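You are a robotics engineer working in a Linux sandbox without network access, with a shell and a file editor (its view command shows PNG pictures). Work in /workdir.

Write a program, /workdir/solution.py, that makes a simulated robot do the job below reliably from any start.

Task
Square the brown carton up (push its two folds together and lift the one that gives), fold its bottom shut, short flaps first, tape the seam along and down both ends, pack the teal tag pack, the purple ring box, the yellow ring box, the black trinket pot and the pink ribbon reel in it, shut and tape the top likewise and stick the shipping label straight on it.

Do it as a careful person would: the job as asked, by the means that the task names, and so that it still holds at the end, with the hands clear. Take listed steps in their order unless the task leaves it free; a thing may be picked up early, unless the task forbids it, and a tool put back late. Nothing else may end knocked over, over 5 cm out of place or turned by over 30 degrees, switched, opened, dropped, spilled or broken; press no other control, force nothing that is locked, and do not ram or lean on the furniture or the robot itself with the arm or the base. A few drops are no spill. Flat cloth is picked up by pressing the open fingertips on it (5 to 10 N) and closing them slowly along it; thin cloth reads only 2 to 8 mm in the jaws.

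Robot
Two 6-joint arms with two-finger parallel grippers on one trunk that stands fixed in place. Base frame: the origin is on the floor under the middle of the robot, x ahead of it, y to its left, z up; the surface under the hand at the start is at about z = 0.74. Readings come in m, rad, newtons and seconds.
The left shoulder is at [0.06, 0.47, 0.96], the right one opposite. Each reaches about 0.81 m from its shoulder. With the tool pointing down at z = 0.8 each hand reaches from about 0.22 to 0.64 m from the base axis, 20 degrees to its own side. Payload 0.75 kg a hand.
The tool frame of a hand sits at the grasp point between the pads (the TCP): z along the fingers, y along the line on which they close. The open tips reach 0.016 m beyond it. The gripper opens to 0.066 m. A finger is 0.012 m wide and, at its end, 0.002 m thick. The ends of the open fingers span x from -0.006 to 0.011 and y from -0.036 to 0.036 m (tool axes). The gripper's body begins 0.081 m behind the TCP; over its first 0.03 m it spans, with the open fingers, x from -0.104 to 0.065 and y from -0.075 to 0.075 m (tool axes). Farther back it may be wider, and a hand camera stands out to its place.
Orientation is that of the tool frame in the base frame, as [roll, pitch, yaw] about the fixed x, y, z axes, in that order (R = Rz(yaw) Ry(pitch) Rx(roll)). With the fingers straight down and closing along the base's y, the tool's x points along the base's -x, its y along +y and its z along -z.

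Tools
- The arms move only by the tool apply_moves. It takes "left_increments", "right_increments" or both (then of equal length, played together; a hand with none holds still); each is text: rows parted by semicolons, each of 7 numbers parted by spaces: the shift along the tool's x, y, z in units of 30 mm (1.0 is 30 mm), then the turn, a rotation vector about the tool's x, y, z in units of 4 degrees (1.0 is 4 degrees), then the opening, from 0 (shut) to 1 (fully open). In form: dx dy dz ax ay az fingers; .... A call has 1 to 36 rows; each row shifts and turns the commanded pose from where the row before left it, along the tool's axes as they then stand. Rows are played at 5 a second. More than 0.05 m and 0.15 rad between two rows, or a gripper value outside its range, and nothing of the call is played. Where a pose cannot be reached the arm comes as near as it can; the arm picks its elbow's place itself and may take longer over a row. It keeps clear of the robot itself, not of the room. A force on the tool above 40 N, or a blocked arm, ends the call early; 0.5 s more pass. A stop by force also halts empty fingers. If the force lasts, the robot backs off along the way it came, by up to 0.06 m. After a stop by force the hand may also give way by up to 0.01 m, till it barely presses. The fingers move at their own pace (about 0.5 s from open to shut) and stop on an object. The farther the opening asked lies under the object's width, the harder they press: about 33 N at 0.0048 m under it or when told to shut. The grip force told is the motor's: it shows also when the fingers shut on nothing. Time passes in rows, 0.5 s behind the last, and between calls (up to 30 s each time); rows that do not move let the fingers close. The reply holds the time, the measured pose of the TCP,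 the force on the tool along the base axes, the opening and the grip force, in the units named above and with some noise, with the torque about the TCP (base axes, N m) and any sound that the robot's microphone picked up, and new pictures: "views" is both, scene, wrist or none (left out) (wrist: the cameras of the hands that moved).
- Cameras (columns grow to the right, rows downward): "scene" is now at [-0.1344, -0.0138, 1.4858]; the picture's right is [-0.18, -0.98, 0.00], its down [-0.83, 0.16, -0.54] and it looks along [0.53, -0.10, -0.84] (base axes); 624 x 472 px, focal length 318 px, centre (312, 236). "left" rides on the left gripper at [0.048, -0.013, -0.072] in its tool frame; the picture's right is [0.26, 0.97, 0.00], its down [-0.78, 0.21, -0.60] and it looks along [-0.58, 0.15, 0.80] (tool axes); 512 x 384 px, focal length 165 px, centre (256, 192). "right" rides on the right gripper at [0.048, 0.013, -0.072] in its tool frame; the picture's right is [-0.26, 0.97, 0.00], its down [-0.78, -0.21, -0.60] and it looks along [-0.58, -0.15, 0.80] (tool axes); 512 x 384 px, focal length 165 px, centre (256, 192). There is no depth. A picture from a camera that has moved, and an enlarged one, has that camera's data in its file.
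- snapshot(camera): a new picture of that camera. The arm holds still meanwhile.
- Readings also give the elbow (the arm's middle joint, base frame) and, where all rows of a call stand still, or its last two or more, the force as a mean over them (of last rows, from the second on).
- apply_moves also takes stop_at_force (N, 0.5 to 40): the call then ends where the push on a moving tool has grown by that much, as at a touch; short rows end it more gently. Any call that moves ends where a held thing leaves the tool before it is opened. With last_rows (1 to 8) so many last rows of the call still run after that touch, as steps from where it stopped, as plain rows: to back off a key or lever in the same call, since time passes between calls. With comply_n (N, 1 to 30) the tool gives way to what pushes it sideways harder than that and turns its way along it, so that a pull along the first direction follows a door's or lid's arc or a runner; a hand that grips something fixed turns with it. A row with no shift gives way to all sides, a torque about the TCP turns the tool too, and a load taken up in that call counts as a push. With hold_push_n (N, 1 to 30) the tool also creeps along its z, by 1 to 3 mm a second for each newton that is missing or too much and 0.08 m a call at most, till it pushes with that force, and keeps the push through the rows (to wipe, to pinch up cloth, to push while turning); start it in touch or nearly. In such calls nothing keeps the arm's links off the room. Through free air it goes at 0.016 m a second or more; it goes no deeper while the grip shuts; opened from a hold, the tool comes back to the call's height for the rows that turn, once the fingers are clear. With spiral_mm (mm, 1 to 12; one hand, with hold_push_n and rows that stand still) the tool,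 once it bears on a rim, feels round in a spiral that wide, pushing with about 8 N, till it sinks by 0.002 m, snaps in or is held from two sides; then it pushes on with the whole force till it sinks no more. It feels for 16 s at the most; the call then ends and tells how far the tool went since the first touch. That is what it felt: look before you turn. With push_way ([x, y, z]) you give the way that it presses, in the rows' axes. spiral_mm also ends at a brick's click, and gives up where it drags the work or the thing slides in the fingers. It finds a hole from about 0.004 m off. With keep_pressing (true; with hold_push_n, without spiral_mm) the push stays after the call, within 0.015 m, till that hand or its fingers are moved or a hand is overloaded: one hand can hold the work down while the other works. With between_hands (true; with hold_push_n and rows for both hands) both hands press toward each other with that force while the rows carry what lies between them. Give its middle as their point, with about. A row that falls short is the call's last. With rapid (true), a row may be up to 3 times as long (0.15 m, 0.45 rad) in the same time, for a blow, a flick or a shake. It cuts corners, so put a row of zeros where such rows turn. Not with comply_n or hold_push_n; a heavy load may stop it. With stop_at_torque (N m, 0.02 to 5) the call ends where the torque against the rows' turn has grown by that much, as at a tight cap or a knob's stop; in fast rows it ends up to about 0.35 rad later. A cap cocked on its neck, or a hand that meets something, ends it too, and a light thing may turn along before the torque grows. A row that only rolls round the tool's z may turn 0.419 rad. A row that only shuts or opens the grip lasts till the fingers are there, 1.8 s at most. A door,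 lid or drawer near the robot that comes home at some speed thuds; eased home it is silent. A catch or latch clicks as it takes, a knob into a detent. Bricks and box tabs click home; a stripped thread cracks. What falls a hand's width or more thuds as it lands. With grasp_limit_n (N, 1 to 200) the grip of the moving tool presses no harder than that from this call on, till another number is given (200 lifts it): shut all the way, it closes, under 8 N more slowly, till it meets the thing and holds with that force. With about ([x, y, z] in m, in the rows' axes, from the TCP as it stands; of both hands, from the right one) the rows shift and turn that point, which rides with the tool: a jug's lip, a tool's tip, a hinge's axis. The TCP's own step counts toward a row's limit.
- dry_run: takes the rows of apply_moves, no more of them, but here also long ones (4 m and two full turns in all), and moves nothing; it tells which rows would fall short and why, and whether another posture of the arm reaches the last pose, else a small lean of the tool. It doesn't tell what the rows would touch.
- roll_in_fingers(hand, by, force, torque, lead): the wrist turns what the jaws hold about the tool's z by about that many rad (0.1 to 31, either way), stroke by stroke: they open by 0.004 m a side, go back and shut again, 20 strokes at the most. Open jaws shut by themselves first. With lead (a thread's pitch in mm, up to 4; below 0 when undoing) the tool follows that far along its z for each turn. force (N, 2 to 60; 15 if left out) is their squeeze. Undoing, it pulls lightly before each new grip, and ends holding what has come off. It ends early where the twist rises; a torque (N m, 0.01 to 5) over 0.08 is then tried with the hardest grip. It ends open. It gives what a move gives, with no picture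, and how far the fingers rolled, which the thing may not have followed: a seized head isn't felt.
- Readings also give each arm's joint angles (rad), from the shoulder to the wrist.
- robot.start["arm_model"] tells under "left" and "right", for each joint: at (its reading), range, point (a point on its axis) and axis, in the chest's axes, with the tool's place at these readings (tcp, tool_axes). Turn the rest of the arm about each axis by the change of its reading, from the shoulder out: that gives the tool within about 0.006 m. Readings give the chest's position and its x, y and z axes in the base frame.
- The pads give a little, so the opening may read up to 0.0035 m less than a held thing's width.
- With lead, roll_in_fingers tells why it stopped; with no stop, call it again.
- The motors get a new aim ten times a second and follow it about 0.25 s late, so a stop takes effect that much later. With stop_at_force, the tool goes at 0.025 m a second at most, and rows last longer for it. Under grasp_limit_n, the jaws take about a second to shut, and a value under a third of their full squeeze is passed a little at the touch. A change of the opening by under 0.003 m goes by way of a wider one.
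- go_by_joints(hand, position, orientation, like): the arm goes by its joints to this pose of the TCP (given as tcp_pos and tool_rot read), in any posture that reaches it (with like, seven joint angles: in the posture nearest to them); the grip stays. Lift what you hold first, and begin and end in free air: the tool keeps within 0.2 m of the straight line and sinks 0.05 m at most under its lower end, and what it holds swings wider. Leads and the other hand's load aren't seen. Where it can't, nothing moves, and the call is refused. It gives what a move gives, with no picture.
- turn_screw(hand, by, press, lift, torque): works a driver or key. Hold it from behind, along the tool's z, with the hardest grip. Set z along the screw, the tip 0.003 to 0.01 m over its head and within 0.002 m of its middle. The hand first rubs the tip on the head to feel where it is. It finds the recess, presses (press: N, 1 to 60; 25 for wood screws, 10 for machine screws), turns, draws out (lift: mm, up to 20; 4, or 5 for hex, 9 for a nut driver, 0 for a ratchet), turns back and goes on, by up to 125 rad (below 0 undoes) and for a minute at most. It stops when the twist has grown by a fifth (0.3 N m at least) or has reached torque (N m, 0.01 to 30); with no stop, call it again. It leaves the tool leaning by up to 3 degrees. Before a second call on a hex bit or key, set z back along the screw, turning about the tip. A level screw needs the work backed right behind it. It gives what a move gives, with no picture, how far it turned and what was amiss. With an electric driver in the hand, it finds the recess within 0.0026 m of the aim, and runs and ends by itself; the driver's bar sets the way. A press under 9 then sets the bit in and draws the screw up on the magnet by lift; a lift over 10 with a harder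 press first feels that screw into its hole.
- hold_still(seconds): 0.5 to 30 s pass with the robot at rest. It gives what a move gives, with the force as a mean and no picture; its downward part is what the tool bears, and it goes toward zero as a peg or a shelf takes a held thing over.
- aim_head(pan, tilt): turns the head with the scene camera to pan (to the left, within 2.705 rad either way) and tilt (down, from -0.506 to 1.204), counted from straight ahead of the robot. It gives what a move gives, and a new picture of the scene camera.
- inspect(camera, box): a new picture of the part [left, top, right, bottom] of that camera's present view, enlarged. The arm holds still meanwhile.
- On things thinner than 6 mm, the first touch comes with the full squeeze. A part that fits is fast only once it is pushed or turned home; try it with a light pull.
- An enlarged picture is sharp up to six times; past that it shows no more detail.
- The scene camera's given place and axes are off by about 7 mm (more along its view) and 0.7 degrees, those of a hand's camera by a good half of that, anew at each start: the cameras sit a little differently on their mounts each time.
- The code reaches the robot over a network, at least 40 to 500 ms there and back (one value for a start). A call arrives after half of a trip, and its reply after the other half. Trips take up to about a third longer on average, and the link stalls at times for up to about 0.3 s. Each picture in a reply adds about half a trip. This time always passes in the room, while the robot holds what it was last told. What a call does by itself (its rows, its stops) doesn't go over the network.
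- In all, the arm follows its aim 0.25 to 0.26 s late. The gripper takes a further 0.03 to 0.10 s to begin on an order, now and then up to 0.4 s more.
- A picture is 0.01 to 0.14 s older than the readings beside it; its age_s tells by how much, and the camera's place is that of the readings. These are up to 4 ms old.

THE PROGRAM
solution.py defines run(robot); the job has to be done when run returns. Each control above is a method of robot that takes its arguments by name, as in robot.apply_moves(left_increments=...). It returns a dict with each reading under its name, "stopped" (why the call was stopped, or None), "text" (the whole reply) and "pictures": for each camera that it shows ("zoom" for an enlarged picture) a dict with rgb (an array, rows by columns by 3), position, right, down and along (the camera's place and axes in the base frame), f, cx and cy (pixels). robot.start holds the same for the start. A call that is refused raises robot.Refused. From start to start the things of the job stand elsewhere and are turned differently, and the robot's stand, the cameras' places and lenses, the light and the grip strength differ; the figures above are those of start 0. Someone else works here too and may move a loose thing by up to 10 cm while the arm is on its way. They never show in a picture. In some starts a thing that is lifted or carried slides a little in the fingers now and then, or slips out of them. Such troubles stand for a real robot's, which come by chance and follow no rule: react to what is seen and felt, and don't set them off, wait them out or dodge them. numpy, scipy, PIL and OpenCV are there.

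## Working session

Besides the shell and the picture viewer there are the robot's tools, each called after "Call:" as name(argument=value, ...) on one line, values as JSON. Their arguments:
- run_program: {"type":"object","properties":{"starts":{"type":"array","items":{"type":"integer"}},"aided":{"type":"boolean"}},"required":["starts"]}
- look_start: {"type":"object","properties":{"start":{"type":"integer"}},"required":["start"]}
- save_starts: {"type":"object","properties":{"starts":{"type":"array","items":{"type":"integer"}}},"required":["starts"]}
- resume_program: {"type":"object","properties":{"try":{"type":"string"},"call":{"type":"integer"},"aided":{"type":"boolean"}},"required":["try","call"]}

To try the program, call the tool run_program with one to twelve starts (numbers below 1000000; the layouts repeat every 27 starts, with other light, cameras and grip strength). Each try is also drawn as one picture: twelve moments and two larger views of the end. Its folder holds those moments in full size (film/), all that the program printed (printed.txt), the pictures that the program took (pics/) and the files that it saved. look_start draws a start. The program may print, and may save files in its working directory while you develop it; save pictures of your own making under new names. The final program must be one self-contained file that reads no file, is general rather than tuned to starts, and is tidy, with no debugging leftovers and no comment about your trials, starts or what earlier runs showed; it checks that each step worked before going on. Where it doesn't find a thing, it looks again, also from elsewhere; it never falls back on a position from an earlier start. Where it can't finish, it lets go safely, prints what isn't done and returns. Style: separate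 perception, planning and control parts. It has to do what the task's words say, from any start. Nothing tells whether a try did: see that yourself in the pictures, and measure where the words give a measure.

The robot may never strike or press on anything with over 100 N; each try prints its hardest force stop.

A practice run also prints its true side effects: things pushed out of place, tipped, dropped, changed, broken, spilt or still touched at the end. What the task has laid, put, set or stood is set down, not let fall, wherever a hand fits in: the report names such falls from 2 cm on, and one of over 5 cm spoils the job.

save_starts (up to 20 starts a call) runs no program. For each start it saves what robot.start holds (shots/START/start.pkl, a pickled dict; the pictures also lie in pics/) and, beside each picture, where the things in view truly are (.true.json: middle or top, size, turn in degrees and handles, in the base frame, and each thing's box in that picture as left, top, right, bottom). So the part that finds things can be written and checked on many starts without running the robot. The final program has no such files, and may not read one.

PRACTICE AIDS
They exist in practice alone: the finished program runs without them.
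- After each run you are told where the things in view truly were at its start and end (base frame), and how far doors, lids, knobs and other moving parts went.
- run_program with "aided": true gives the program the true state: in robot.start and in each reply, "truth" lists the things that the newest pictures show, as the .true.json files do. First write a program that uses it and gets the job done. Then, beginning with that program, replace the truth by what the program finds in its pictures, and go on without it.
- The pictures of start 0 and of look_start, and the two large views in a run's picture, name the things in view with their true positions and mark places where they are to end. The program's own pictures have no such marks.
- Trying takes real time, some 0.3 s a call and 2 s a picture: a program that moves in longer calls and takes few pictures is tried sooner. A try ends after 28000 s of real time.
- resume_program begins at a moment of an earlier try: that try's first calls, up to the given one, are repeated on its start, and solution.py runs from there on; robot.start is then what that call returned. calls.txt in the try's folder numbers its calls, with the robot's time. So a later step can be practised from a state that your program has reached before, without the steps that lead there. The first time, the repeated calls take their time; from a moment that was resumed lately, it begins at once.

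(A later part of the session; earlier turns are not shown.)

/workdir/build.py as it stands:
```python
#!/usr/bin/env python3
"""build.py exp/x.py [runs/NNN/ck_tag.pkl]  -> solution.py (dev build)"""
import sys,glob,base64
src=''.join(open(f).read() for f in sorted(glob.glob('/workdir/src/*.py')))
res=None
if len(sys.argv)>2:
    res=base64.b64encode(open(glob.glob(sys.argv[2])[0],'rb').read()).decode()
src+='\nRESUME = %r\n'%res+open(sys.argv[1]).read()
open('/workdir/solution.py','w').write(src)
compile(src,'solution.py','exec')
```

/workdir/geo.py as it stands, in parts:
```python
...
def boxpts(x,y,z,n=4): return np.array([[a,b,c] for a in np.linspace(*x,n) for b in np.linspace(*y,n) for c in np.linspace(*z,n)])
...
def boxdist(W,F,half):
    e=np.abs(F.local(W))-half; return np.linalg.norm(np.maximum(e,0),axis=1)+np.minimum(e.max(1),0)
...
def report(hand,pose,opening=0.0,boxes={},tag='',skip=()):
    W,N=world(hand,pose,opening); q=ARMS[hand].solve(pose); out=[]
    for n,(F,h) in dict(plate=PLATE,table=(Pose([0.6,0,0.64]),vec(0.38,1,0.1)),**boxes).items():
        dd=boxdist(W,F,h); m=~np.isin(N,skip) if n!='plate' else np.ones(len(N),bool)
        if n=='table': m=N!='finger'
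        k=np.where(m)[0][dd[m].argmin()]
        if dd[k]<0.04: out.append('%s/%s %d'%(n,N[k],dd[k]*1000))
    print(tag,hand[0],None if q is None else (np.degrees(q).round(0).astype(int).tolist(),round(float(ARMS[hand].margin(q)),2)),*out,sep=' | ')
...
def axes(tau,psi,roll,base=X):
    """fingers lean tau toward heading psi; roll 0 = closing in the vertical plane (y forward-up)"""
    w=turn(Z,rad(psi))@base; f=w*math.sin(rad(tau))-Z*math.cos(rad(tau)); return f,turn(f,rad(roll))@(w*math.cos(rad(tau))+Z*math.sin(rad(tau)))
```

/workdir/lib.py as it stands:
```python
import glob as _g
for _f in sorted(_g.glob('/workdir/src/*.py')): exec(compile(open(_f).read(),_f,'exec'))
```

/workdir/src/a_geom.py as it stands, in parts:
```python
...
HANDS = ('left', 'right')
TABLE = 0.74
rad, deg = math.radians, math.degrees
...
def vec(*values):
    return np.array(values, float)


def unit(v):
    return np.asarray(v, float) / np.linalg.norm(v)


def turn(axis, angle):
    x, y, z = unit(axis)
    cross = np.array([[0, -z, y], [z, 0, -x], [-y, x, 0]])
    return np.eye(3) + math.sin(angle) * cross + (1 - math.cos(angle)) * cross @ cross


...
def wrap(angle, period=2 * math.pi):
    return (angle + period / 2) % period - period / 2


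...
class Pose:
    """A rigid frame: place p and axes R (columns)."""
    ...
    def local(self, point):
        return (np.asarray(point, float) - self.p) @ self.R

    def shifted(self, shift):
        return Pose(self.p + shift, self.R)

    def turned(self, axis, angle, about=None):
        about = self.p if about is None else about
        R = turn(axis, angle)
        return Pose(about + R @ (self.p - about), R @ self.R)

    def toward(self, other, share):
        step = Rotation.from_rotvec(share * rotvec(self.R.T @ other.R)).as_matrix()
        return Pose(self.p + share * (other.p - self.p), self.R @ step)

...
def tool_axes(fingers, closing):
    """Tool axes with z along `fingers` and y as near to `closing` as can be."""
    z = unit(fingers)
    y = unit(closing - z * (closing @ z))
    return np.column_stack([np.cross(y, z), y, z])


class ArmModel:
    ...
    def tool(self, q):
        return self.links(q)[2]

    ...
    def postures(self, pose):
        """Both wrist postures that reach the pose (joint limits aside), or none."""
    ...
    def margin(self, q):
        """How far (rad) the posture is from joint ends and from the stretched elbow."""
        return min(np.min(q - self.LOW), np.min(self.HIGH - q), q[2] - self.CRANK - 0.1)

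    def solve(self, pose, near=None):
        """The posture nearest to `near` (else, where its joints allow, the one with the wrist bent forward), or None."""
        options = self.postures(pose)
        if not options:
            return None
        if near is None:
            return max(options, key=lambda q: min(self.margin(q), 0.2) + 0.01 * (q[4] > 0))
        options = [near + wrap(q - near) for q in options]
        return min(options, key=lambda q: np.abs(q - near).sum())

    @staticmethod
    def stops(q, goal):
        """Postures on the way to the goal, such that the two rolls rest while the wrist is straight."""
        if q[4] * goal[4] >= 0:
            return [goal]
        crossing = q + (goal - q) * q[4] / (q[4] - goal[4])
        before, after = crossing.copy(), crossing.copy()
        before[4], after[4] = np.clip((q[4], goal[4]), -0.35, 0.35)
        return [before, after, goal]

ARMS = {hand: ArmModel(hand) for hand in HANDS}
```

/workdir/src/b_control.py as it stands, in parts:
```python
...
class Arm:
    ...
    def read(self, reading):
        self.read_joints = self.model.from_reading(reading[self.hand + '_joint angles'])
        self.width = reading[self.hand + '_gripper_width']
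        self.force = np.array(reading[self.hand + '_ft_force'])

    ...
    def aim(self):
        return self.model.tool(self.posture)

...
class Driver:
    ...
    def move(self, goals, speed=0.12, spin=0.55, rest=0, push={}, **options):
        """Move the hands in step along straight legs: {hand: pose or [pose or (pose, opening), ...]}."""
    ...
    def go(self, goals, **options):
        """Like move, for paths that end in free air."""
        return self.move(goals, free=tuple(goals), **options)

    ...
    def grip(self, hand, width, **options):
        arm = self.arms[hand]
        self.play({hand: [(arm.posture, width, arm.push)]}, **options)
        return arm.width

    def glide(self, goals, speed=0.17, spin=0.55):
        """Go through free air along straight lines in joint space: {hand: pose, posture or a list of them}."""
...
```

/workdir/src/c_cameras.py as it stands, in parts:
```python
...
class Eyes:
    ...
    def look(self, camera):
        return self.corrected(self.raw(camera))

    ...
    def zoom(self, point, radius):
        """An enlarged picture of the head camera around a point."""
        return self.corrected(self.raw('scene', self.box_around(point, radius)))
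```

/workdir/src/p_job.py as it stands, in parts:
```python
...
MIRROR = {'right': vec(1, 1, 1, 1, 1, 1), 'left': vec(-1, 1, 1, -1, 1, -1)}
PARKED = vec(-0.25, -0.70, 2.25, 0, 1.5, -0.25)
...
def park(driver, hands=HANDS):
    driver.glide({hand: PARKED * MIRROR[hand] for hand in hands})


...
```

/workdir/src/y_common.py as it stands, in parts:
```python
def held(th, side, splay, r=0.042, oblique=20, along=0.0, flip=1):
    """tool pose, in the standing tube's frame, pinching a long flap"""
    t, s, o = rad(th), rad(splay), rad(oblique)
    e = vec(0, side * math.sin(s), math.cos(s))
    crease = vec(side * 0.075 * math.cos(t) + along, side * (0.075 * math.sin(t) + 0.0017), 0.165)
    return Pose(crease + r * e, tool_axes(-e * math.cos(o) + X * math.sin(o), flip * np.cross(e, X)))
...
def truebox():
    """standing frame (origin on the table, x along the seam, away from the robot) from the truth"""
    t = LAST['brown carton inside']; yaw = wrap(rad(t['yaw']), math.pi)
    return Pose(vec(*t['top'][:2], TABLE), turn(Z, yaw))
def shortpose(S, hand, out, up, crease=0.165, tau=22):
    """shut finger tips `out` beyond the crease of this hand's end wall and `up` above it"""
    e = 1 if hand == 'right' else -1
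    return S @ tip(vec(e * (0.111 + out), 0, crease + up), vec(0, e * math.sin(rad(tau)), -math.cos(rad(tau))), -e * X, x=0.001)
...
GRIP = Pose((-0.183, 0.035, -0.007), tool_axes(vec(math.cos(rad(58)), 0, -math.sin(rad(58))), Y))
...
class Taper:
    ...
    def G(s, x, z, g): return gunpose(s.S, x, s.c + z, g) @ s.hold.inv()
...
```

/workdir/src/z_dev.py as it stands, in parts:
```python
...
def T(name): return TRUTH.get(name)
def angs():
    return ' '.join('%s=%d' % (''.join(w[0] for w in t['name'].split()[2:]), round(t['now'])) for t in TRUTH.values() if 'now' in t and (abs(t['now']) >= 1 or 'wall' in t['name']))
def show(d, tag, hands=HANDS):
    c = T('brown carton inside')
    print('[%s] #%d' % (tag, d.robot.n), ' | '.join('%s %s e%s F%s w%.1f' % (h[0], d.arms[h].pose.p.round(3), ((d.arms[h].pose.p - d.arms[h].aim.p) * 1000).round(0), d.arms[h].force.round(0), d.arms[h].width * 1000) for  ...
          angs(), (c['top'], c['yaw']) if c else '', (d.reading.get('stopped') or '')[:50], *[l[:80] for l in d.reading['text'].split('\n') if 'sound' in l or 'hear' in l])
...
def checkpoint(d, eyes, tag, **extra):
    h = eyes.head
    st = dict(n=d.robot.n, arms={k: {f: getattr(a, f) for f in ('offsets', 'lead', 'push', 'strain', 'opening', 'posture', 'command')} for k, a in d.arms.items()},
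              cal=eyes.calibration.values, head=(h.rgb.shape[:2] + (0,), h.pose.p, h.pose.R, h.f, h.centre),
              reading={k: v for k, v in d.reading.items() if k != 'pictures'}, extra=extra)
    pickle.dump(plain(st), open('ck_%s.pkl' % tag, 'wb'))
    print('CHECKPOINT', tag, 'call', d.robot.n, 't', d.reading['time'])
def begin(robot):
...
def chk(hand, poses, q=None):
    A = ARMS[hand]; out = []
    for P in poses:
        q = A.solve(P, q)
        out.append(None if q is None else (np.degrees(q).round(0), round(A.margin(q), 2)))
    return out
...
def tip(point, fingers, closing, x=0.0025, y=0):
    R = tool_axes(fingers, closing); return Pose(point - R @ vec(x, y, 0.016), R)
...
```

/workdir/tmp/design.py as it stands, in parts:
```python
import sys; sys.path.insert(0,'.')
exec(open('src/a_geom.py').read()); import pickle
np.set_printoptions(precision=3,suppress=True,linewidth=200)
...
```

View /workdir/tmp/m.png

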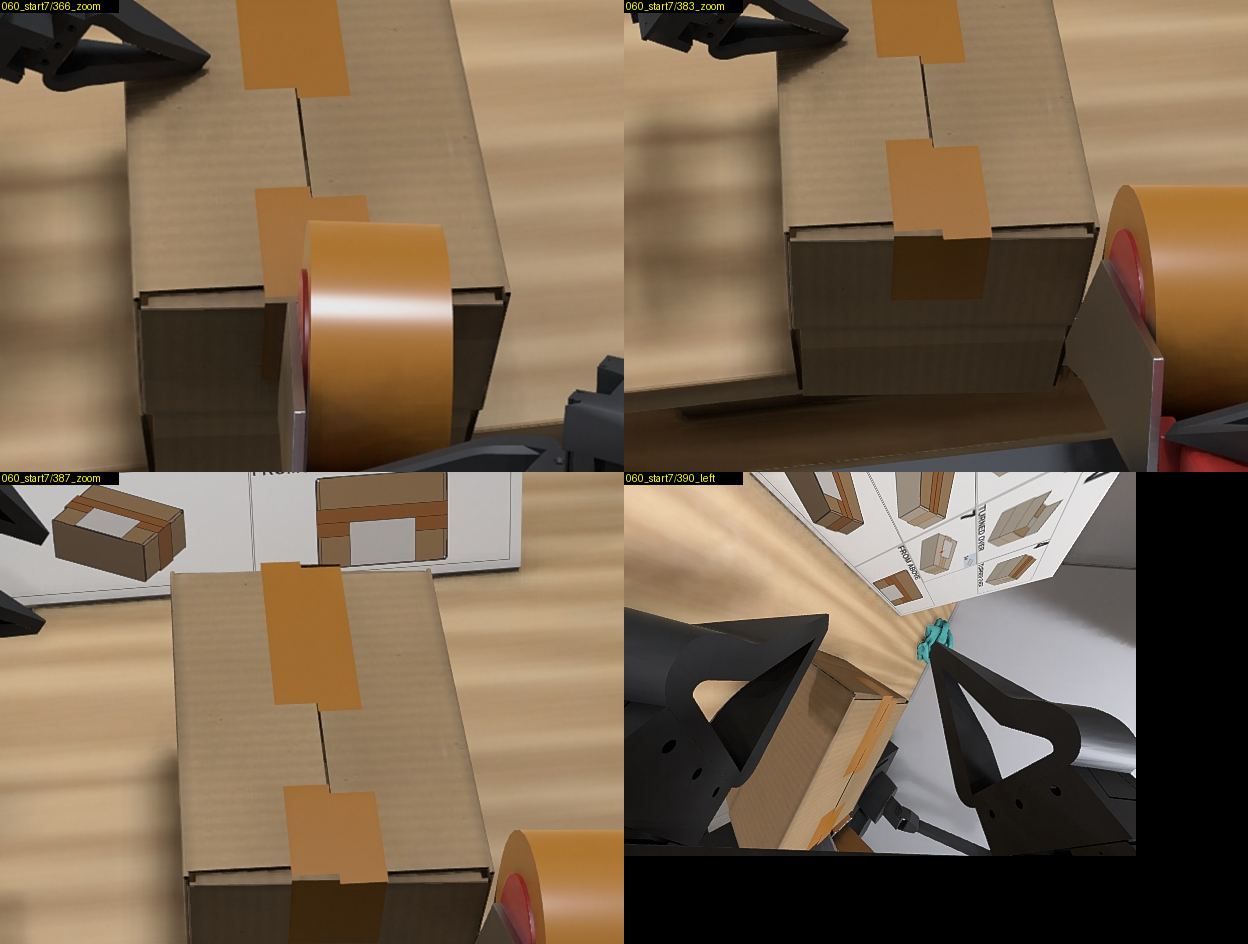

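```bash
cd /workdir
cat > exp/e44.py <<'EOF'
def clasp(B, hand, pitch, gap=0.0, tau=60):
    """open finger tips on the middle of a long wall; B has its origin amid the walls"""
    e = 1 if hand == 'left' else -1
    return B @ tip(vec(0, e * (0.0785 + gap), 0), *axes(tau, -90 * e, -90), x=0.008).turned(Y, rad(pitch), np.zeros(3))
def run(robot):
    d,eyes,st=begin(robot)
    S=st['S']; t=Taper(d,S,st['hold']); G=st['G']; P=G@GRIP
    M=ARMS['right']; q=min(M.postures(P),key=lambda q:abs(q[3]))
    def stiff(p):
        w=optimize.least_squares(lambda a:M.tool(np.r_[a,q[3:]]).p-p,q[:3]).x; return np.r_[w,q[3:]]
    d.move({'right':t.G(-0.12,0.08,322).shifted(-0.15*Y)},push={'right':5*Z})
    d.glide({'right':[stiff(P.p+0.17*Z),stiff(P.p+0.04*Z)],'left':PARKED*MIRROR['left']}); show(d,'over',['right']); print(T('red tape gun'))
    d.glide({'right':stiff(P.p+0.002*Z)},speed=0.04); show(d,'down',['right']); print(T('red tape gun'))
    d.grip('right',0.05); print(T('red tape gun'))
    d.glide({'right':[stiff(P.p+vec(-0.01,0,0.04)),stiff(P.p+vec(-0.02,0,0.14))]}); show(d,'off',['right']); print(T('red tape gun'))
    checkpoint(d,eyes,'gunback',G=G)
    S=truebox(); B=S@Pose((-0.0035,0,0.12))
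    d.left.opening=d.right.opening=0.066
    def both(B,pitch,gap=0): return {h:clasp(B,h,pitch,gap) for h in HANDS}
    def say(tag): print(tag,d.left.force.round(),d.right.force.round(),{k:(T('brown carton') or {}).get(k) for k in ('centre','yaw','tilt')},angs(),*[l[:80] for l in d.reading['text'].split('\n') if 'hear' in l])
    d.glide({h:[p.shifted(0.1*Z),p] for h,p in both(B,-45,0.04).items()}); show(d,'beside')
    for k,(lift,drop,y) in enumerate(((0.06,0.1135,-0.12),(0.025,0.052,-0.15))):
        ey=B.R[:,1]; F={'left':-7*ey,'right':7*ey}
        d.go(both(B,-45,0.012)); d.move(both(B,-45),speed=0.04); d.move(both(B,-45),push=F,rest=1); say('grip')
        E=Pose((0.37,y,TABLE+drop)); top=B.p[2]+lift
        def at(a): 
            m=B.toward(E,a/90); return Pose((*m.p[:2],top),m.R)
        d.move(both(at(0),-45),push=F,speed=0.08); say('up')
        d.move({h:[clasp(at(a),h,a-45) for a in range(15,91,15)] for h in HANDS},push=F); say('turned')
        d.move(both(E,45),push=F,speed=0.06,rest=1); say('down')
        d.go(both(E,45,0.03),speed=0.08); say('off')
        B=E
        if k==0: d.go({h:[clasp(B,h,a,0.03) for a in (15,-15,-45)] for h in HANDS})
    d.go({h:p.shifted(0.12*Z) for h,p in both(B,30,0.05).items()}); say('away')
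    eyes.zoom(B.p,0.2); print(T('brown carton inside'))
    checkpoint(d,eyes,'over',G=G)
EOF
cat > tmp/c.py <<'EOF'
from geo import *
exec(open('exp/e44.py').read())
for y in (-0.10,-0.15,-0.2):
  for z in (0.86,0.92,0.792):
    B=Pose((0.37,y,z))
    for p in (-45,0,45):
        for h in HANDS: report(h,clasp(B,h,p),0.066,tag='%.2f %.2f %d %s'%(y,z,p,clasp(B,h,p).R[:,0].round(1)))
EOF
python3 - < tmp/c.py | head -40; ./build.py exp/e44.py runs/060_start7/ck_taped.pkl
```

```text
-0.10 0.86 -45 [ 0.6  0.5 -0.6] | l | ([-53, 32, 112, 24, -35, 34], 0.59)
-0.10 0.86 -45 [ 0.6 -0.5 -0.6] | r | ([25, 19, 142, 130, 56, 147], 0.34)
-0.10 0.86 0 [ 0.   0.5 -0.9] | l | ([-45, 34, 99, -94, 38, 122], 0.55)
-0.10 0.86 0 [-0.  -0.5 -0.9] | r | ([19, 20, 126, 87, 55, -139], 0.47)
-0.10 0.86 45 [-0.6  0.5 -0.6] | l | ([-38, 47, 80, -82, 65, 73], 0.33)
-0.10 0.86 45 [-0.6 -0.5 -0.6] | r | ([16, 34, 107, 72, 78, -91], 0.54)
-0.10 0.92 -45 [ 0.6  0.5 -0.6] | l | ([-53, 23, 112, -149, 27, -154], 0.22)
-0.10 0.92 -45 [ 0.6 -0.5 -0.6] | r | ([25, 6, 141, -59, -48, -19], 0.54)
-0.10 0.92 0 [ 0.   0.5 -0.9] | l | ([-45, 27, 97, -83, 38, 108], 0.67)
-0.10 0.92 0 [-0.  -0.5 -0.9] | r | ([19, 11, 124, 79, 56, -126], 0.71)
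-0.10 0.92 45 [-0.6  0.5 -0.6] | l | ([-38, 40, 80, -79, 66, 66], 0.44)
-0.10 0.92 45 [-0.6 -0.5 -0.6] | r | ([16, 26, 107, 70, 81, -83], 0.69)
-0.10 0.79 -45 [ 0.6  0.5 -0.6] | l | ([-53, 43, 110, 20, -43, 40], 0.4) | table/rail 20
-0.10 0.79 -45 [ 0.6 -0.5 -0.6] | r | ([25, 35, 139, 136, 65, 135], 0.53) | table/rail 20
-0.10 0.79 0 [ 0.   0.5 -0.9] | l | ([-45, 43, 98, -104, 39, 135], 0.39)
-0.10 0.79 0 [-0.  -0.5 -0.9] | r | ([19, 32, 125, 95, 55, -153], 0.23)
-0.10 0.79 45 [-0.6  0.5 -0.6] | l | ([-38, 56, 78, -85, 64, 80], 0.17) | table/rail 20
-0.10 0.79 45 [-0.6 -0.5 -0.6] | r | ([16, 45, 105, 74, 76, -99], 0.36) | table/rail 20
-0.15 0.86 -45 [ 0.6  0.5 -0.6] | l | ([-57, 36, 102, 20, -29, 35], 0.5)
-0.15 0.86 -45 [ 0.6 -0.5 -0.6] | r | ([14, 18, 145, 120, 60, 147], 0.34)
-0.15 0.86 0 [ 0.   0.5 -0.9] | l | ([-49, 39, 88, -90, 34, 113], 0.46)
-0.15 0.86 0 [-0.  -0.5 -0.9] | r | ([11, 18, 128, 81, 60, -141], 0.43)
-0.15 0.86 45 [-0.6  0.5 -0.6] | l | ([-43, 52, 69, -81, 63, 66], 0.23)
-0.15 0.86 45 [-0.6 -0.5 -0.6] | r | ([9, 33, 110, 67, 82, -94], 0.57)
-0.15 0.92 -45 [ 0.6  0.5 -0.6] | l | ([-57, 29, 102, -153, 21, -153], 0.23)
-0.15 0.92 -45 [ 0.6 -0.5 -0.6] | r | ([14, 3, 145, -69, -54, -17], 0.48)
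-0.15 0.92 0 [ 0.   0.5 -0.9] | l | ([-49, 33, 86, -78, 35, 99], 0.57)
-0.15 0.92 0 [-0.  -0.5 -0.9] | r | ([11, 9, 127, 74, 62, -128], 0.66)
-0.15 0.92 45 [-0.6  0.5 -0.6] | l | ([-43, 46, 68, -78, 64, 59], 0.34)
-0.15 0.92 45 [-0.6 -0.5 -0.6] | r | ([9, 24, 109, 66, 85, -86], 0.61)
-0.15 0.79 -45 [ 0.6  0.5 -0.6] | l | ([-57, 47, 100, 16, -36, 39], 0.33) | table/rail 20
-0.15 0.79 -45 [ 0.6 -0.5 -0.6] | r | ([14, 35, 142, 126, 67, 134], 0.52) | table/rail 20
-0.15 0.79 0 [ 0.   0.5 -0.9] | l | ([-49, 48, 87, -101, 35, 127], 0.31)
-0.15 0.79 0 [-0.  -0.5 -0.9] | r | ([11, 31, 128, 88, 58, -155], 0.19)
-0.15 0.79 45 [-0.6  0.5 -0.6] | l | ([-43, 61, 66, -84, 62, 73], 0.08) | table/rail 20
-0.15 0.79 45 [-0.6 -0.5 -0.6] | r | ([9, 44, 107, 68, 78, -102], 0.38) | table/rail 20
-0.20 0.86 -45 [ 0.6  0.5 -0.6] | l | ([-61, 42, 90, 18, -22, 35], 0.4)
-0.20 0.86 -45 [ 0.6 -0.5 -0.6] | r | ([2, 17, 147, 108, 63, 147], 0.33)
-0.20 0.86 0 [ 0.   0.5 -0.9] | l | ([-53, 45, 75, -82, 32, 101], 0.35)
-0.20 0.86 0 [-0.  -0.5 -0.9] | r | ([2, 18, 130, 74, 64, -143], 0.4)
```

```bash
cd /workdir && python3 - <<'EOF'
s=open('src/a_geom.py').read()
s=s.replace('''    @staticmethod
    def stops(''','''    def start_for(self, poses):
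        """The posture at the first pose from which the others are best reached."""
        def ease(q):
            least = self.margin(q)
            for pose in poses[1:]:
                q = self.solve(pose, q)
                if q is None:
                    return -1
                least = min(least, self.margin(q))
            return min(least, 0.2)

        options = self.postures(poses[0])
        return max(options, key=lambda q: ease(q) + 0.01 * (q[4] > 0)) if options else None

    @staticmethod
    def stops(''')
open('src/a_geom.py','w').write(s)
s=open('exp/e44.py').read()
s=s.replace("d.glide({h:[p.shifted(0.1*Z),p] for h,p in both(B,-45,0.04).items()})","d.glide({h:[ARMS[h].start_for([p.shifted(z*Z)]+[clasp(B,h,a) for a in (-30,0,40)]) for z in (0.1,0)] for h,p in both(B,-50,0.04).items()})")
s=s.replace("-45","-50").replace("a-45","a-50").replace("both(E,45","both(E,40").replace("(0.06,0.1135,-0.12),(0.025,0.052,-0.15)","(0.06,0.1135,-0.11),(0.025,0.052,-0.11)").replace("Pose((0.37,y","Pose((0.36,y")
open('exp/e44.py','w').write(s)
EOF
grep -n "50" exp/e44.py | cut -c1-150; ./build.py exp/e44.py runs/060_start7/ck_taped.pkl
```

```text
21:    d.glide({h:[ARMS[h].start_for([p.shifted(z*Z)]+[clasp(B,h,a) for a in (-30,0,40)]) for z in (0.1,0)] for h,p in both(B,-50,0.04).items()}); sho
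24:        d.go(both(B,-50,0.012)); d.move(both(B,-50),speed=0.04); d.move(both(B,-50),push=F,rest=1); say('grip')
28:        d.move(both(at(0),-50),push=F,speed=0.08); say('up')
29:        d.move({h:[clasp(at(a),h,a-50) for a in range(15,91,15)] for h in HANDS},push=F); say('turned')
33:        if k==0: d.go({h:[clasp(B,h,a,0.03) for a in (15,-15,-50)] for h in HANDS})
```

Call:
resume_program(try="060_start7", call=331, aided=true)

```text
start 7: the program ran to its end; ended at 460 s after 45 calls; force stops 0; side effects: none; picture: runs/061_start7/film.png
truly, at the start (base frame, m): brown carton middle [0.419, -0.052, 0.742], turned -85.0 degrees; teal tag pack middle [0.54, 0.212, 0.76], turned -90.0 degrees; brown carton inside top [0.379, -0.055, 0.818], turned -85.0 degrees; purple ring box middle [0.369, 0.262, 0.768], turned -90.0 degrees; yellow ring box middle [0.369, 0.162, 0.768], turned -90.0 degrees; black trinket pot middle [0.456, 0.262, 0.771], turned -90.0 degrees; pink ribbon reel middle [0.456, 0.162, 0.761], turned -90.0 degrees; shipping label middle [0.66, 0.194, 0.815], turned -89.0 degrees; brown carton left bottom flap middle [0.336, -0.023, 0.748], turned to 0.0 degrees (shut 90.0, open 0.0); brown carton front bottom flap middle [0.335, -0.058, 0.742], turned to 0.0 degrees (shut 90.0, open 0.0); black work board middle [0.454, 0.212, 0.744], turned -90.0 degrees; brown carton left wall middle [0.416, -0.017, 0.748], turned to 2.0 degrees (shut 90.0, open 0.0); brown carton back bottom flap middle [0.347, -0.208, 0.751], turned to 0.0 degrees (shut 90.0, open 0.0); brown carton back wall middle [0.431, -0.201, 0.751], turned to 178.0 degrees (shut 90.0, open 0.0); brown carton left top flap middle [0.496, -0.01, 0.748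], turned to 0.0 degrees (shut 90.0, open 0.0); brown carton front top flap middle [0.502, -0.045, 0.742], turned to 0.0 degrees (shut 90.0, open 0.0)
truly, at the end (base frame, m): brown carton middle [0.364, -0.036, 0.787], turned -1.0 degrees; teal tag pack middle [0.54, 0.212, 0.76], turned -90.0 degrees; brown carton inside top [0.363, -0.113, 0.748], turned -1.0 degrees; purple ring box middle [0.369, 0.262, 0.768], turned -90.0 degrees; yellow ring box middle [0.369, 0.162, 0.768], turned -90.0 degrees; black trinket pot middle [0.456, 0.262, 0.771], turned -90.0 degrees; pink ribbon reel middle [0.456, 0.162, 0.761], turned -90.0 degrees; shipping label middle [0.66, 0.194, 0.815], turned -89.0 degrees; brown carton back top flap middle [0.369, -0.189, 0.872], turned to 1.1 degrees (shut 90.0, open 0.0); brown carton front top flap middle [0.364, -0.036, 0.871], turned to 0.4 degrees (shut 90.0, open 0.0); brown carton back wall middle [0.369, -0.19, 0.788], turned to 92.5 degrees (shut 90.0, open 0.0); brown carton right top flap middle [0.478, -0.114, 0.868], turned to 0.5 degrees (shut 90.0, open 0.0); brown carton left top flap middle [0.255, -0.111, 0.868], turned to 0.1 degrees (shut 90.0, open 0.0); brown carton back bottom flap middle [0.369, -0.152, 0.742], turned to 89.8 degrees (shut 90.0, open 0.0); brown carton front bottom flap middle [0.364, -0.074, 0.742], turned to 90.2 degrees (shut 90.0, open 0.0); brown carton right wall middle [0.479, -0.114, 0.788], turned to 87.5 degrees (shut 90.0, open 0.0)
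truly, parts that move: brown carton left bottom flap turns from 90 (shut) to 0 (open) degrees: 0 at the start, 0 to 90 on the way, 89.9 at the end; brown carton front bottom flap turns from 90 (shut) to 0 (open) degrees: 0 at the start, 0 to 90.3 on the way, 90.2 at the end; brown carton left wall turns from 90 (shut) to 0 (open) degrees: 2 at the start, 2 to 87.5 on the way, 87.5 at the end; brown carton back bottom flap turns from 90 (shut) to 0 (open) degrees: 0 at the start, 0 to 90.3 on the way, 89.8 at the end; brown carton back wall turns from 90 (shut) to 0 (open) degrees: 178 at the start, 92.5 to 178 on the way, 92.5 at the end; brown carton left top flap turns from 90 (shut) to 0 (open) degrees: 0 at the start, 0 to 0.1 on the way, 0.1 at the end; brown carton front top flap turns from 90 (shut) to 0 (open) degrees: 0 at the start, 0 to 1.7 on the way, 0.4 at the end; brown carton right bottom flap turns from 90 (shut) to 0 (open) degrees: 90 at the start, 89.9 to 90 on the way, 89.9 at the end
 0.808], 'handles': [[0.45, -0.427, 0.777]]}
{'name': 'red tape gun', 'centre': [0.542, -0.415, 0.769], 'size': [0.307, 0.125, 0.058], 'yaw': -1.0, 'tilt': 0, 'foot_top_z': [0.74, 0.798], 'handles': [[0.448, -0.431, 0.769]]}
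[off] #341 r [ 0.469 -0.429  0.906] e[-1.  1.  2.] F[ 4.  1. -1.] w49.7 bw=92 bbf=90 lw=88 lbf=90 rbf=90 fbf=90 rw=88 ([0.375, -0.11, 0.901], 176.0) 
{'name': 'red tape gun', 'centre': [0.542, -0.415, 0.769], 'size': [0.307, 0.125, 0.058], 'yaw': -1.0, 'tilt': 0, 'foot_top_z': [0.74, 0.798], 'handles': [[0.448, -0.431, 0.769]]}
CHECKPOINT gunback call 341 t 414.3
[beside] #343 l [0.368 0.018 0.864] e[-0. -0. -2.] F[ 1. -0.  2.] w66.0 | r [ 0.353 -0.237  0.867] e[ 1. -0. -1.] F[ 1. -0.  2.] w65.8 bw=92 bbf=90 fbf=90 ftf=2 rbf=90 lbf=90 rw=88 lw=88 ([0.375, -0.11, 0.901], 176.0) 
grip [-2. 16.  4.] [ -4. -15.   5.] {'centre': [0.383, -0.033, 0.861], 'yaw': 177.0, 'tilt': 90} bw=93 bbf=90 fbf=90 ftf=1 rbf=90 lbf=90 rw=88 lw=88
up [ 0.  9. -4.] [ -1. -10.  -4.] {'centre': [0.383, -0.032, 0.916], 'yaw': 174.0, 'tilt': 88} bw=93 bbf=90 fbf=90 rbf=90 lbf=90 rw=88 lw=88
turned [-4. 15.  1.] [ -4. -12.   0.] {'centre': [0.364, -0.034, 0.916], 'yaw': 75.0, 'tilt': 89} bw=93 bbf=90 fbf=90 rbf=90 lbf=90 rw=88 lw=88
down [-4. 15.  4.] [ -3. -13.   1.] {'centre': [0.367, -0.034, 0.854], 'yaw': -17.0, 'tilt': 90} bw=93 bbf=90 fbf=90 rbf=90 lbf=90 rw=87 lw=88
off [ 4. -4. -3.] [ 3.  1. -3.] {'centre': [0.369, -0.036, 0.854], 'yaw': -90.0, 'tilt': 93} bw=93 bbf=90 fbf=90 rbf=90 lbf=90 rw=87 lw=87
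grip [-4. 18.  6.] [ -2. -17.   5.] {'centre': [0.37, -0.035, 0.854], 'yaw': -88.0, 'tilt': 93} bw=93 bbf=90 fbf=90 rbf=90 rw=87 lbf=90 lw=88
up [ 2.  6. -4.] [ 3. -9. -3.] {'centre': [0.369, -0.033, 0.871], 'yaw': -75.0, 'tilt': 90} bw=93 bbf=90 fbf=90 rbf=90 lbf=90 rw=87 lw=87
turned [-6. 16.  1.] [ -2. -13.  -1.] {'centre': [0.358, -0.036, 0.87], 'yaw': 1.0, 'tilt': 88} bw=93 bbf=90 fbf=90 rbf=90 lbf=90 rw=88 lw=88
down [-6. 17.  5.] [ -2. -15.   2.] {'centre': [0.363, -0.037, 0.788], 'yaw': -1.0, 'tilt': 90} bw=93 bbf=90 fbf=90 rbf=90 lbf=90 rw=88 lw=88
off [ 3. -4. -2.] [ 2.  1. -3.] {'centre': [0.364, -0.036, 0.787], 'yaw': -1.0, 'tilt': 90} bw=92 bbf=90 fbf=90 rbf=90 lbf=90 rw=88 lw=88
away [ 3. -3. -2.] [ 3.  0. -2.] {'centre': [0.364, -0.036, 0.787], 'yaw': -1.0, 'tilt': 90} bw=92 bbf=90 fbf=90 rw=88 lw=88 rbf=90 lbf=90
{'name': 'brown carton inside', 'top': [0.363, -0.113, 0.748], 'size': [0.208, 0.138], 'yaw': -1.0}
CHECKPOINT over call 376 t 459.2
```

```bash
cd /workdir
cat > tmp/c.py <<'EOF'
from geo import *
def openbox(S,sl,sr,ss):
    b={}
    for n,e,s in (('L',1,sl),('R',-1,sr)):
        b['wall'+n]=(S@Pose((0,e*.0767,.047)),vec(.112,.0017,.047)); b['flap'+n]=(S@Pose((0,e*.0767,.094),turn(X,-e*rad(s)))@Pose((0,0,.0375)),vec(.11,.0017,.0375))
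    for n,e in (('F',1),('N',-1)):
        b['wall'+n]=(S@Pose((e*.1118,0,.046)),vec(.0017,.076,.046)); b['flap'+n]=(S@Pose((e*.1118,0,.091),turn(Y,e*rad(ss)))@Pose((0,0,.0375)),vec(.0017,.075,.0375))
    return b
def dense(op):
    g=op/2; P=[];N=[]
    for s in (-1,1):
        for t in np.linspace(0,1,18):
            for x in np.linspace(-0.006-0.023*t,0.008+0.021*t,3): P.append([x,s*(g+0.002+min(0.024,0.026*t)),0.016-0.068*t]); N.append('finger')
        for p in boxpts((-0.029,0.029),(s*g,s*(g+0.026)),(-0.075,-0.052),4): P.append(p); N.append('finger')
    for n,b in (('rail',((-.025,.025),(-.076,.076),(-.10,-.075))),('d405',((-.12,-.07),(-.021,.021),(-.135,-.093))),('cube',((.04,.062),(-.022,.022),(-.097,-.072))),('motor',((-.04,.025),(-.025,.025),(-.135,-.10)))):
        for p in boxpts(*b,7): P.append(p); N.append(n)
    return np.array(P),np.array(N)
slots={'tag':(0,.027,.024,.045),'ring1':(-.06,.037,.04,.051),'ring2':(-.06,-.037,.04,.051),'pot':(.06,.037,.046,.049),'reel':(.05,-.04,.026,.052)}
S=Pose((0.365,-0.24,0.74))
for sl,sr,ss in ((37,55,27),(55,55,27),(37,55,0)):
  B=openbox(S,sl,sr,ss); print(sl,sr,ss)
  for n,(x,y,h,w) in slots.items():
    P,N=dense(w+0.008); out=[]
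    for side in (1,-1):
      best=[]
      for lean_ in range(-20,26,5):
        for tilt in (0,4,8,12):
            R=turn(Y,-np.sign(x)*rad(tilt))@turn(X,rad(lean_))@tool_axes(-Z,side*X)
            p=Pose(S.at(x,y,0.008+h-0.017+0.003)-R@vec(0,0,.016),R); W=p.at(P)
            cl={k:boxdist(W,*v) for k,v in B.items()}; k=min(cl,key=lambda k:cl[k].min())
            best.append((round(min(cl[k].min(),0.012)*1000-tilt*0.4-abs(lean_)*0.02,1),round(cl[k].min()*1000),lean_,tilt,k,str(N[cl[k].argmin()])))
      print('  ',n,'D405 y%+d'%(-R[1,0]/abs(R[1,0])),*sorted(best)[::-1][:3])
EOF
python3 - < tmp/c.py
```

```text
37 55 27
   tag D405 y-1 (np.float64(1.8), 2, 5, 0, 'flapR', 'd405') (np.float64(0.2), 2, 5, 4, 'flapR', 'd405') (np.float64(-0.8), 0, 25, 0, 'flapR', 'd405')
   tag D405 y+1 (np.float64(7.6), 8, 20, 0, 'wallR', 'cube') (np.float64(6.0), 8, 20, 4, 'wallR', 'cube') (np.float64(4.4), 8, 20, 8, 'wallR', 'cube')
   ring1 D405 y-1 (np.float64(1.0), 4, 5, 8, 'flapL', 'cube') (np.float64(0.1), 4, 10, 8, 'flapR', 'd405') (np.float64(-1.6), -2, 0, 0, 'flapN', 'finger')
   ring1 D405 y+1 (np.float64(2.0), 7, 15, 12, 'flapL', 'd405') (np.float64(1.5), 7, 20, 12, 'wallN', 'finger') (np.float64(-0.5), 5, 25, 12, 'flapN', 'rail')
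   ring2 D405 y-1 (np.float64(4.3), 9, -10, 12, 'wallN', 'finger') (np.float64(3.1), 8, -15, 12, 'wallN', 'finger') (np.float64(2.4), 6, -5, 8, 'wallN', 'finger')
   ring2 D405 y+1 (np.float64(2.4), 6, -5, 8, 'wallN', 'finger') (np.float64(2.0), 5, 0, 8, 'flapR', 'cube') (np.float64(0.2), 5, -5, 12, 'flapL', 'd405')
   pot D405 y-1 (np.float64(4.6), 8, 5, 8, 'flapL', 'cube') (np.float64(3.6), 7, 10, 8, 'wallF', 'finger') (np.float64(1.4), 6, 10, 12, 'flapR', 'd405')
   pot D405 y+1 (np.float64(5.0), 10, 15, 12, 'wallF', 'finger') (np.float64(3.5), 9, 20, 12, 'wallF', 'finger') (np.float64(2.9), 6, 10, 8, 'flapL', 'd405')
   reel D405 y-1 (6.9, 13, -15, 12, 'flapF', 'rail') (np.float64(5.3), 11, -20, 12, 'flapF', 'rail') (np.float64(2.6), 6, -10, 8, 'flapR', 'd405')
   reel D405 y+1 (np.float64(-0.1), 2, -5, 4, 'flapF', 'rail') (np.float64(-1.5), -1, 0, 0, 'flapF', 'rail') (np.float64(-1.7), -2, 10, 0, 'wallR', 'finger')
55 55 27
   tag D405 y-1 (np.float64(1.8), 2, 5, 0, 'flapR', 'd405') (np.float64(1.1), 1, 0, 0, 'flapL', 'cube') (np.float64(0.2), 2, 5, 4, 'flapR', 'd405')
   tag D405 y+1 (11.8, 13, 10, 0, 'flapL', 'd405') (11.7, 17, 15, 0, 'wallR', 'cube') (10.2, 13, 10, 4, 'flapL', 'd405')
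   ring1 D405 y-1 (np.float64(5.4), 10, 5, 12, 'wallN', 'finger') (np.float64(2.4), 6, 5, 8, 'wallN', 'finger') (np.float64(2.0), 5, 0, 8, 'flapL', 'cube')
   ring1 D405 y+1 (np.float64(4.3), 9, 10, 12, 'wallN', 'finger') (np.float64(3.1), 8, 15, 12, 'wallN', 'finger') (np.float64(2.4), 6, 5, 8, 'wallN', 'finger')
   ring2 D405 y-1 (np.float64(4.3), 9, -10, 12, 'wallN', 'finger') (np.float64(3.1), 8, -15, 12, 'wallN', 'finger') (np.float64(2.4), 6, -5, 8, 'wallN', 'finger')
   ring2 D405 y+1 (np.float64(5.4), 10, -5, 12, 'wallN', 'finger') (np.float64(2.4), 6, -5, 8, 'wallN', 'finger') (np.float64(2.0), 5, 0, 8, 'flapR', 'cube')
   pot D405 y-1 (7.1, 12, 5, 12, 'wallF', 'finger') (np.float64(5.5), 9, 0, 8, 'wallF', 'finger') (np.float64(4.8), 8, 5, 8, 'wallF', 'finger')
   pot D405 y+1 (7.1, 12, 5, 12, 'wallF', 'finger') (np.float64(6.3), 11, 10, 12, 'wallF', 'finger') (np.float64(5.0), 10, 15, 12, 'wallF', 'finger')
   reel D405 y-1 (6.9, 13, -15, 12, 'flapF', 'rail') (np.float64(5.3), 11, -20, 12, 'flapF', 'rail') (np.float64(2.6), 6, -10, 8, 'flapR', 'd405')
   reel D405 y+1 (np.float64(-0.1), 2, -5, 4, 'flapF', 'rail') (np.float64(-1.5), -1, 0, 0, 'flapF', 'rail') (np.float64(-1.7), -2, 10, 0, 'wallR', 'finger')
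37 55 0
   tag D405 y-1 (np.float64(1.8), 2, 5, 0, 'flapR', 'd405') (np.float64(0.2), 2, 5, 4, 'flapR', 'd405') (np.float64(-0.8), 0, 25, 0, 'flapR', 'd405')
   tag D405 y+1 (np.float64(7.6), 8, 20, 0, 'wallR', 'cube') (np.float64(6.0), 8, 20, 4, 'wallR', 'cube') (np.float64(4.4), 8, 20, 8, 'wallR', 'cube')
   ring1 D405 y-1 (np.float64(0.4), 4, 5, 8, 'flapN', 'finger') (np.float64(-0.2), 3, 10, 8, 'flapN', 'finger') (np.float64(-1.3), -1, 0, 0, 'wallN', 'finger')
   ring1 D405 y+1 (np.float64(-0.8), 3, 15, 8, 'flapN', 'finger') (np.float64(-1.3), -1, 0, 0, 'wallN', 'finger') (np.float64(-1.4), 2, 20, 8, 'wallN', 'finger')
   ring2 D405 y-1 (np.float64(0.4), 4, -5, 8, 'flapN', 'finger') (np.float64(-0.2), 3, -10, 8, 'flapN', 'finger') (np.float64(-0.3), 3, 0, 8, 'flapR', 'd405')
   ring2 D405 y+1 (np.float64(0.8), 4, 0, 8, 'flapN', 'finger') (np.float64(0.4), 4, -5, 8, 'flapN', 'finger') (np.float64(-1.3), -1, 0, 0, 'wallN', 'finger')
   pot D405 y-1 (np.float64(1.4), 5, 5, 8, 'flapF', 'finger') (np.float64(0.8), 4, 10, 8, 'flapF', 'finger') (np.float64(-1.6), -2, 0, 0, 'flapF', 'finger')
   pot D405 y+1 (np.float64(0.8), 4, 10, 8, 'flapF', 'finger') (np.float64(0.2), 4, 15, 8, 'flapF', 'finger') (np.float64(-0.4), 3, 20, 8, 'flapF', 'finger')
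   reel D405 y-1 (np.float64(3.9), 4, -10, 0, 'wallF', 'finger') (np.float64(3.8), 4, -15, 0, 'wallF', 'finger') (np.float64(3.7), 4, -20, 0, 'wallF', 'finger')
   reel D405 y+1 (np.float64(2.9), 3, -5, 0, 'flapL', 'd405') (np.float64(0.2), 2, -5, 4, 'flapL', 'd405') (np.float64(-1.1), -1, -10, 0, 'flapL', 'd405')
```

```bash
cd /workdir && python3 - <<'EOF'
s=open('src/y_common.py').read()
s=s.replace("def held(th, side, splay, r=0.042, oblique=20, along=0.0, flip=1):","def held(th, side, splay, r=0.042, oblique=20, along=0.0, flip=1, c=0.165):").replace("+ 0.0017), 0.165)","+ 0.0017), c)")
s+='''def upbox():
    t = LAST['brown carton inside']; return Pose(vec(*t['top'][:2], TABLE), turn(Z, wrap(rad(t['yaw']), math.pi)))
def outarc(S, hand, a, r=0.055, crease=0.091):
    a = rad(a); t = 0.005
    return shortpose(S, hand, r * math.sin(a) - t * math.cos(a), r * math.cos(a) + t * math.sin(a), crease=crease, tau=24)
GOODS = {'teal tag pack': (0.024, 0.045, 0.0, 0.027, 0), 'purple ring box': (0.04, 0.051, -0.058, 0.038, 9), 'yellow ring box': (0.04, 0.051, -0.054, -0.041, 6),
         'black trinket pot': (0.046, 0.049, 0.058, 0.038, 9), 'pink ribbon reel': (0.026, 0.052, 0.042, -0.042, 4)}
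def nip(F, h, lean):
    """tool over a good standing in frame F (closing along x), leaning toward its y, with the big camera on the upper side"""
    return F @ tip(vec(0, 0, h - 0.016), *axes(abs(lean), 90 * np.sign(lean), -90), x=0.001)
'''
open('src/y_common.py','w').write(s)
EOF
cat > exp/e45.py <<'EOF'
def run(robot):
    d,eyes,st=begin(robot)
    def say(tag): print(tag,angs(),d.left.force.round(),d.right.force.round(),[LAST['brown carton inside'][k] for k in ('top','yaw')],*[l[:80] for l in d.reading['text'].split('\n') if 'hear' in l])
    S=upbox().shifted(0.002*X)
    d.left.opening=d.right.opening=0
    d.glide({h:shortpose(S,h,-0.022,0.12,crease=0.091) for h in HANDS})
    d.go({h:shortpose(S,h,-0.022,0.055,crease=0.091,tau=24) for h in HANDS}); say('in')
    def arc(*angles,**k): d.move({h:[outarc(S,h,a) for a in angles] for h in HANDS},speed=0.08,**k)
    arc(0,20,40,60,75,rest=5); say('out'); arc(55,35,15)
    d.go({h:shortpose(S,h,0.0,0.13,crease=0.091,tau=24) for h in HANDS}); say('rest')
    S=upbox().shifted(0.002*X); r=0.046
    def Lp(sp): return S@held(90,1,sp,r,18,-0.02,c=0.094)
    def Rp(sp): return S@held(90,-1,sp,r,0,c=0.094)
    Pn={'left':Lp,'right':Rp}; P0={h:Pose(f(4).p,f(28).R) for h,f in Pn.items()}
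    d.left.opening=d.right.opening=0.05
    d.glide({h:P.shifted(0.065*Z+0.02*(1 if h=='left' else -1)*Y) for h,P in P0.items()})
    d.go({h:P.shifted(0.04*Z) for h,P in P0.items()}); d.go(P0,speed=0.06); say('P0')
    d.move({h:[(Pose(f(s).p,P0[h].R),o) for s,o in ((10,0.03),(17,0.015),(23,0.006),(25,0))] for h,f in Pn.items()},rest=2); show(d,'grip')
    d.move({h:f(45) for h,f in Pn.items()})
    S=Pose((0.365,-0.22,TABLE+0.002))
    d.move({h:f(45) for h,f in Pn.items()},speed=0.08); say('moved')
    d.move({'left':[Lp(a) for a in (60,75,87)],'right':[Rp(a) for a in (65,85,102)]},rest=12); say('splay')
    d.move({'left':[Lp(68),Lp(48),(Lp(48),0.04)],'right':[Rp(78),Rp(58),(Rp(58),0.04)]},rest=2); say('open')
    d.go({h:P.shifted(-0.06*P.R[:,2]) for h,P in (('left',Lp(48)),('right',Rp(58)))}); say('up')
    d.glide({h:[d.arms[h].aim.shifted(0.06*Z),PARKED*MIRROR[h]] for h in HANDS})
    eyes.zoom(vec(0.4,-0.05,0.78),0.3)
    checkpoint(d,eyes,'open',G=st['G'])
    relay=Pose((0.33,-0.01,TABLE))
    for name,(h,w,x,y,tilt) in GOODS.items():
        eyes.look('scene'); t=T(name); print(t)
        c=vec(*t['centre'][:2],TABLE+0.008); yaw=rad(t['yaw'])
        opts=[Pose(c,turn(Z,yaw+k*math.pi/2)) for k in ((0,2) if 'tag' in name else range(4))]
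        if 'tag' in name and t['size'][0]>t['size'][1]: opts=[o.turned(Z,math.pi/2) for o in opts]
        F=max(opts,key=lambda o:-o.R[:,1]@unit(c-ARMS['left'].shoulder))
        P=nip(F,h,-25); Q=nip(relay,h,-25); print(chk('left',[P,Q]))
        d.left.opening=0.066
        d.glide({'left':[P.shifted(0.12*Z),P.shifted(0.05*Z)]}); d.go({'left':P.shifted(0.03*Z)}); d.go({'left':P},speed=0.06); print(d.grip('left',0))
        d.move({'left':[P.shifted(0.07*Z),Q.shifted(0.08*Z)]}); d.go({'left':Q.shifted(0.02*Z)}); d.move({'left':Q},speed=0.05); d.grip('left',0.066)
        d.go({'left':[Q.shifted(0.06*Z)]}); park(d,['left'])
        eyes.look('scene'); t=T(name); print(t)
        S=upbox().shifted(0.002*X); F=Pose((*t['centre'][:2],TABLE)); ln=15*np.sign(y)
        P=nip(F,h,ln); slot=S@Pose((x,y,0.008+0.003+0.025*math.sin(rad(tilt))),turn(Y,-np.sign(x)*rad(tilt))); Q=nip(slot,h,ln); print(chk('right',[P,Q]))
        d.right.opening=0.066
        d.glide({'right':[P.shifted(0.2*Z),P.shifted(0.05*Z)]}); d.go({'right':P.shifted(0.03*Z)}); d.go({'right':P},speed=0.06); w=d.grip('right',0); print(w)
        def above(z): return Q.shifted(z*Z-0.25*z*vec(np.sign(x),np.sign(y),0))
        d.go({'right':[P.shifted(0.19*Z),above(0.18),above(0.06)]}); d.move({'right':[above(0.03),Q]},speed=0.05); show(d,'set',['right'])
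        d.grip('right',w+0.009); d.go({'right':[above(0.05),above(0.17)]}); t=T(name); print(t and (S.local(t['centre']).round(3),t['yaw'],t.get('tilt'))); say(name)
    park(d); eyes.zoom(S.at(0,0,0.05),0.15)
    checkpoint(d,eyes,'packed',G=st['G'])
EOF
cat > tmp/c.py <<'EOF'
from geo import *
for ln in (15,-15,-25): print(nip(Pose(),0.04,ln).R.round(2))
S=Pose((0.365,-0.11,0.74))
for h in HANDS:
    for a in (0,40,75): report(h,outarc(S,h,a))
S=Pose((0.365,-0.22,0.74))
for a in (45,60,87): report('left',S@held(90,1,a,.046,18,-0.02,c=0.094))
for a in (45,65,85,102): report('right',S@held(90,-1,a,.046,0,c=0.094),tag=(S@held(90,-1,a,.046,0,c=0.094)).R[:,0].round(1))
EOF
python3 - < tmp/c.py; ./build.py exp/e45.py runs/061_start7/ck_over.pkl
```

```text
[[-0.   -1.    0.  ]
 [-0.97  0.    0.26]
 [-0.26  0.   -0.97]]
[[-0.    1.    0.  ]
 [ 0.97  0.   -0.26]
 [-0.26  0.   -0.97]]
[[ 0.    1.    0.  ]
 [ 0.91 -0.   -0.42]
 [-0.42  0.   -0.91]]
 | l | ([-68, 40, 63, -11, 55, 26], 0.44)
 | l | ([-72, 38, 69, -9, 51, 23], 0.48)
 | l | ([-74, 39, 73, -9, 46, 21], 0.47) | plate/finger 26
 | r | ([34, 32, 77, 23, 59, -66], 0.58)
 | r | ([31, 39, 67, 23, 63, -67], 0.46)
 | r | ([30, 45, 61, 23, 63, -68], 0.36)
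 | l | ([-63, 40, 80, -7, 12, -65], 0.44)
 | l | ([-61, 40, 91, -150, 14, 75], 0.28)
 | l | ([-59, 52, 94, 15, -55, -98], 0.23) | table/rail 23
[-1.  0.  0.] | r | ([0, 11, 130, 58, 56, -42], 0.73)
[-1.  0.  0.] | r | ([-9, 25, 130, 71, 71, -63], 0.71)
[-1.  0.  0.] | r | ([-13, 41, 125, 76, 88, -77], 0.42) | table/rail 28
[-1.  0.  0.] | r | ([-12, 55, 119, 79, 103, -84], 0.17) | table/rail -10
```

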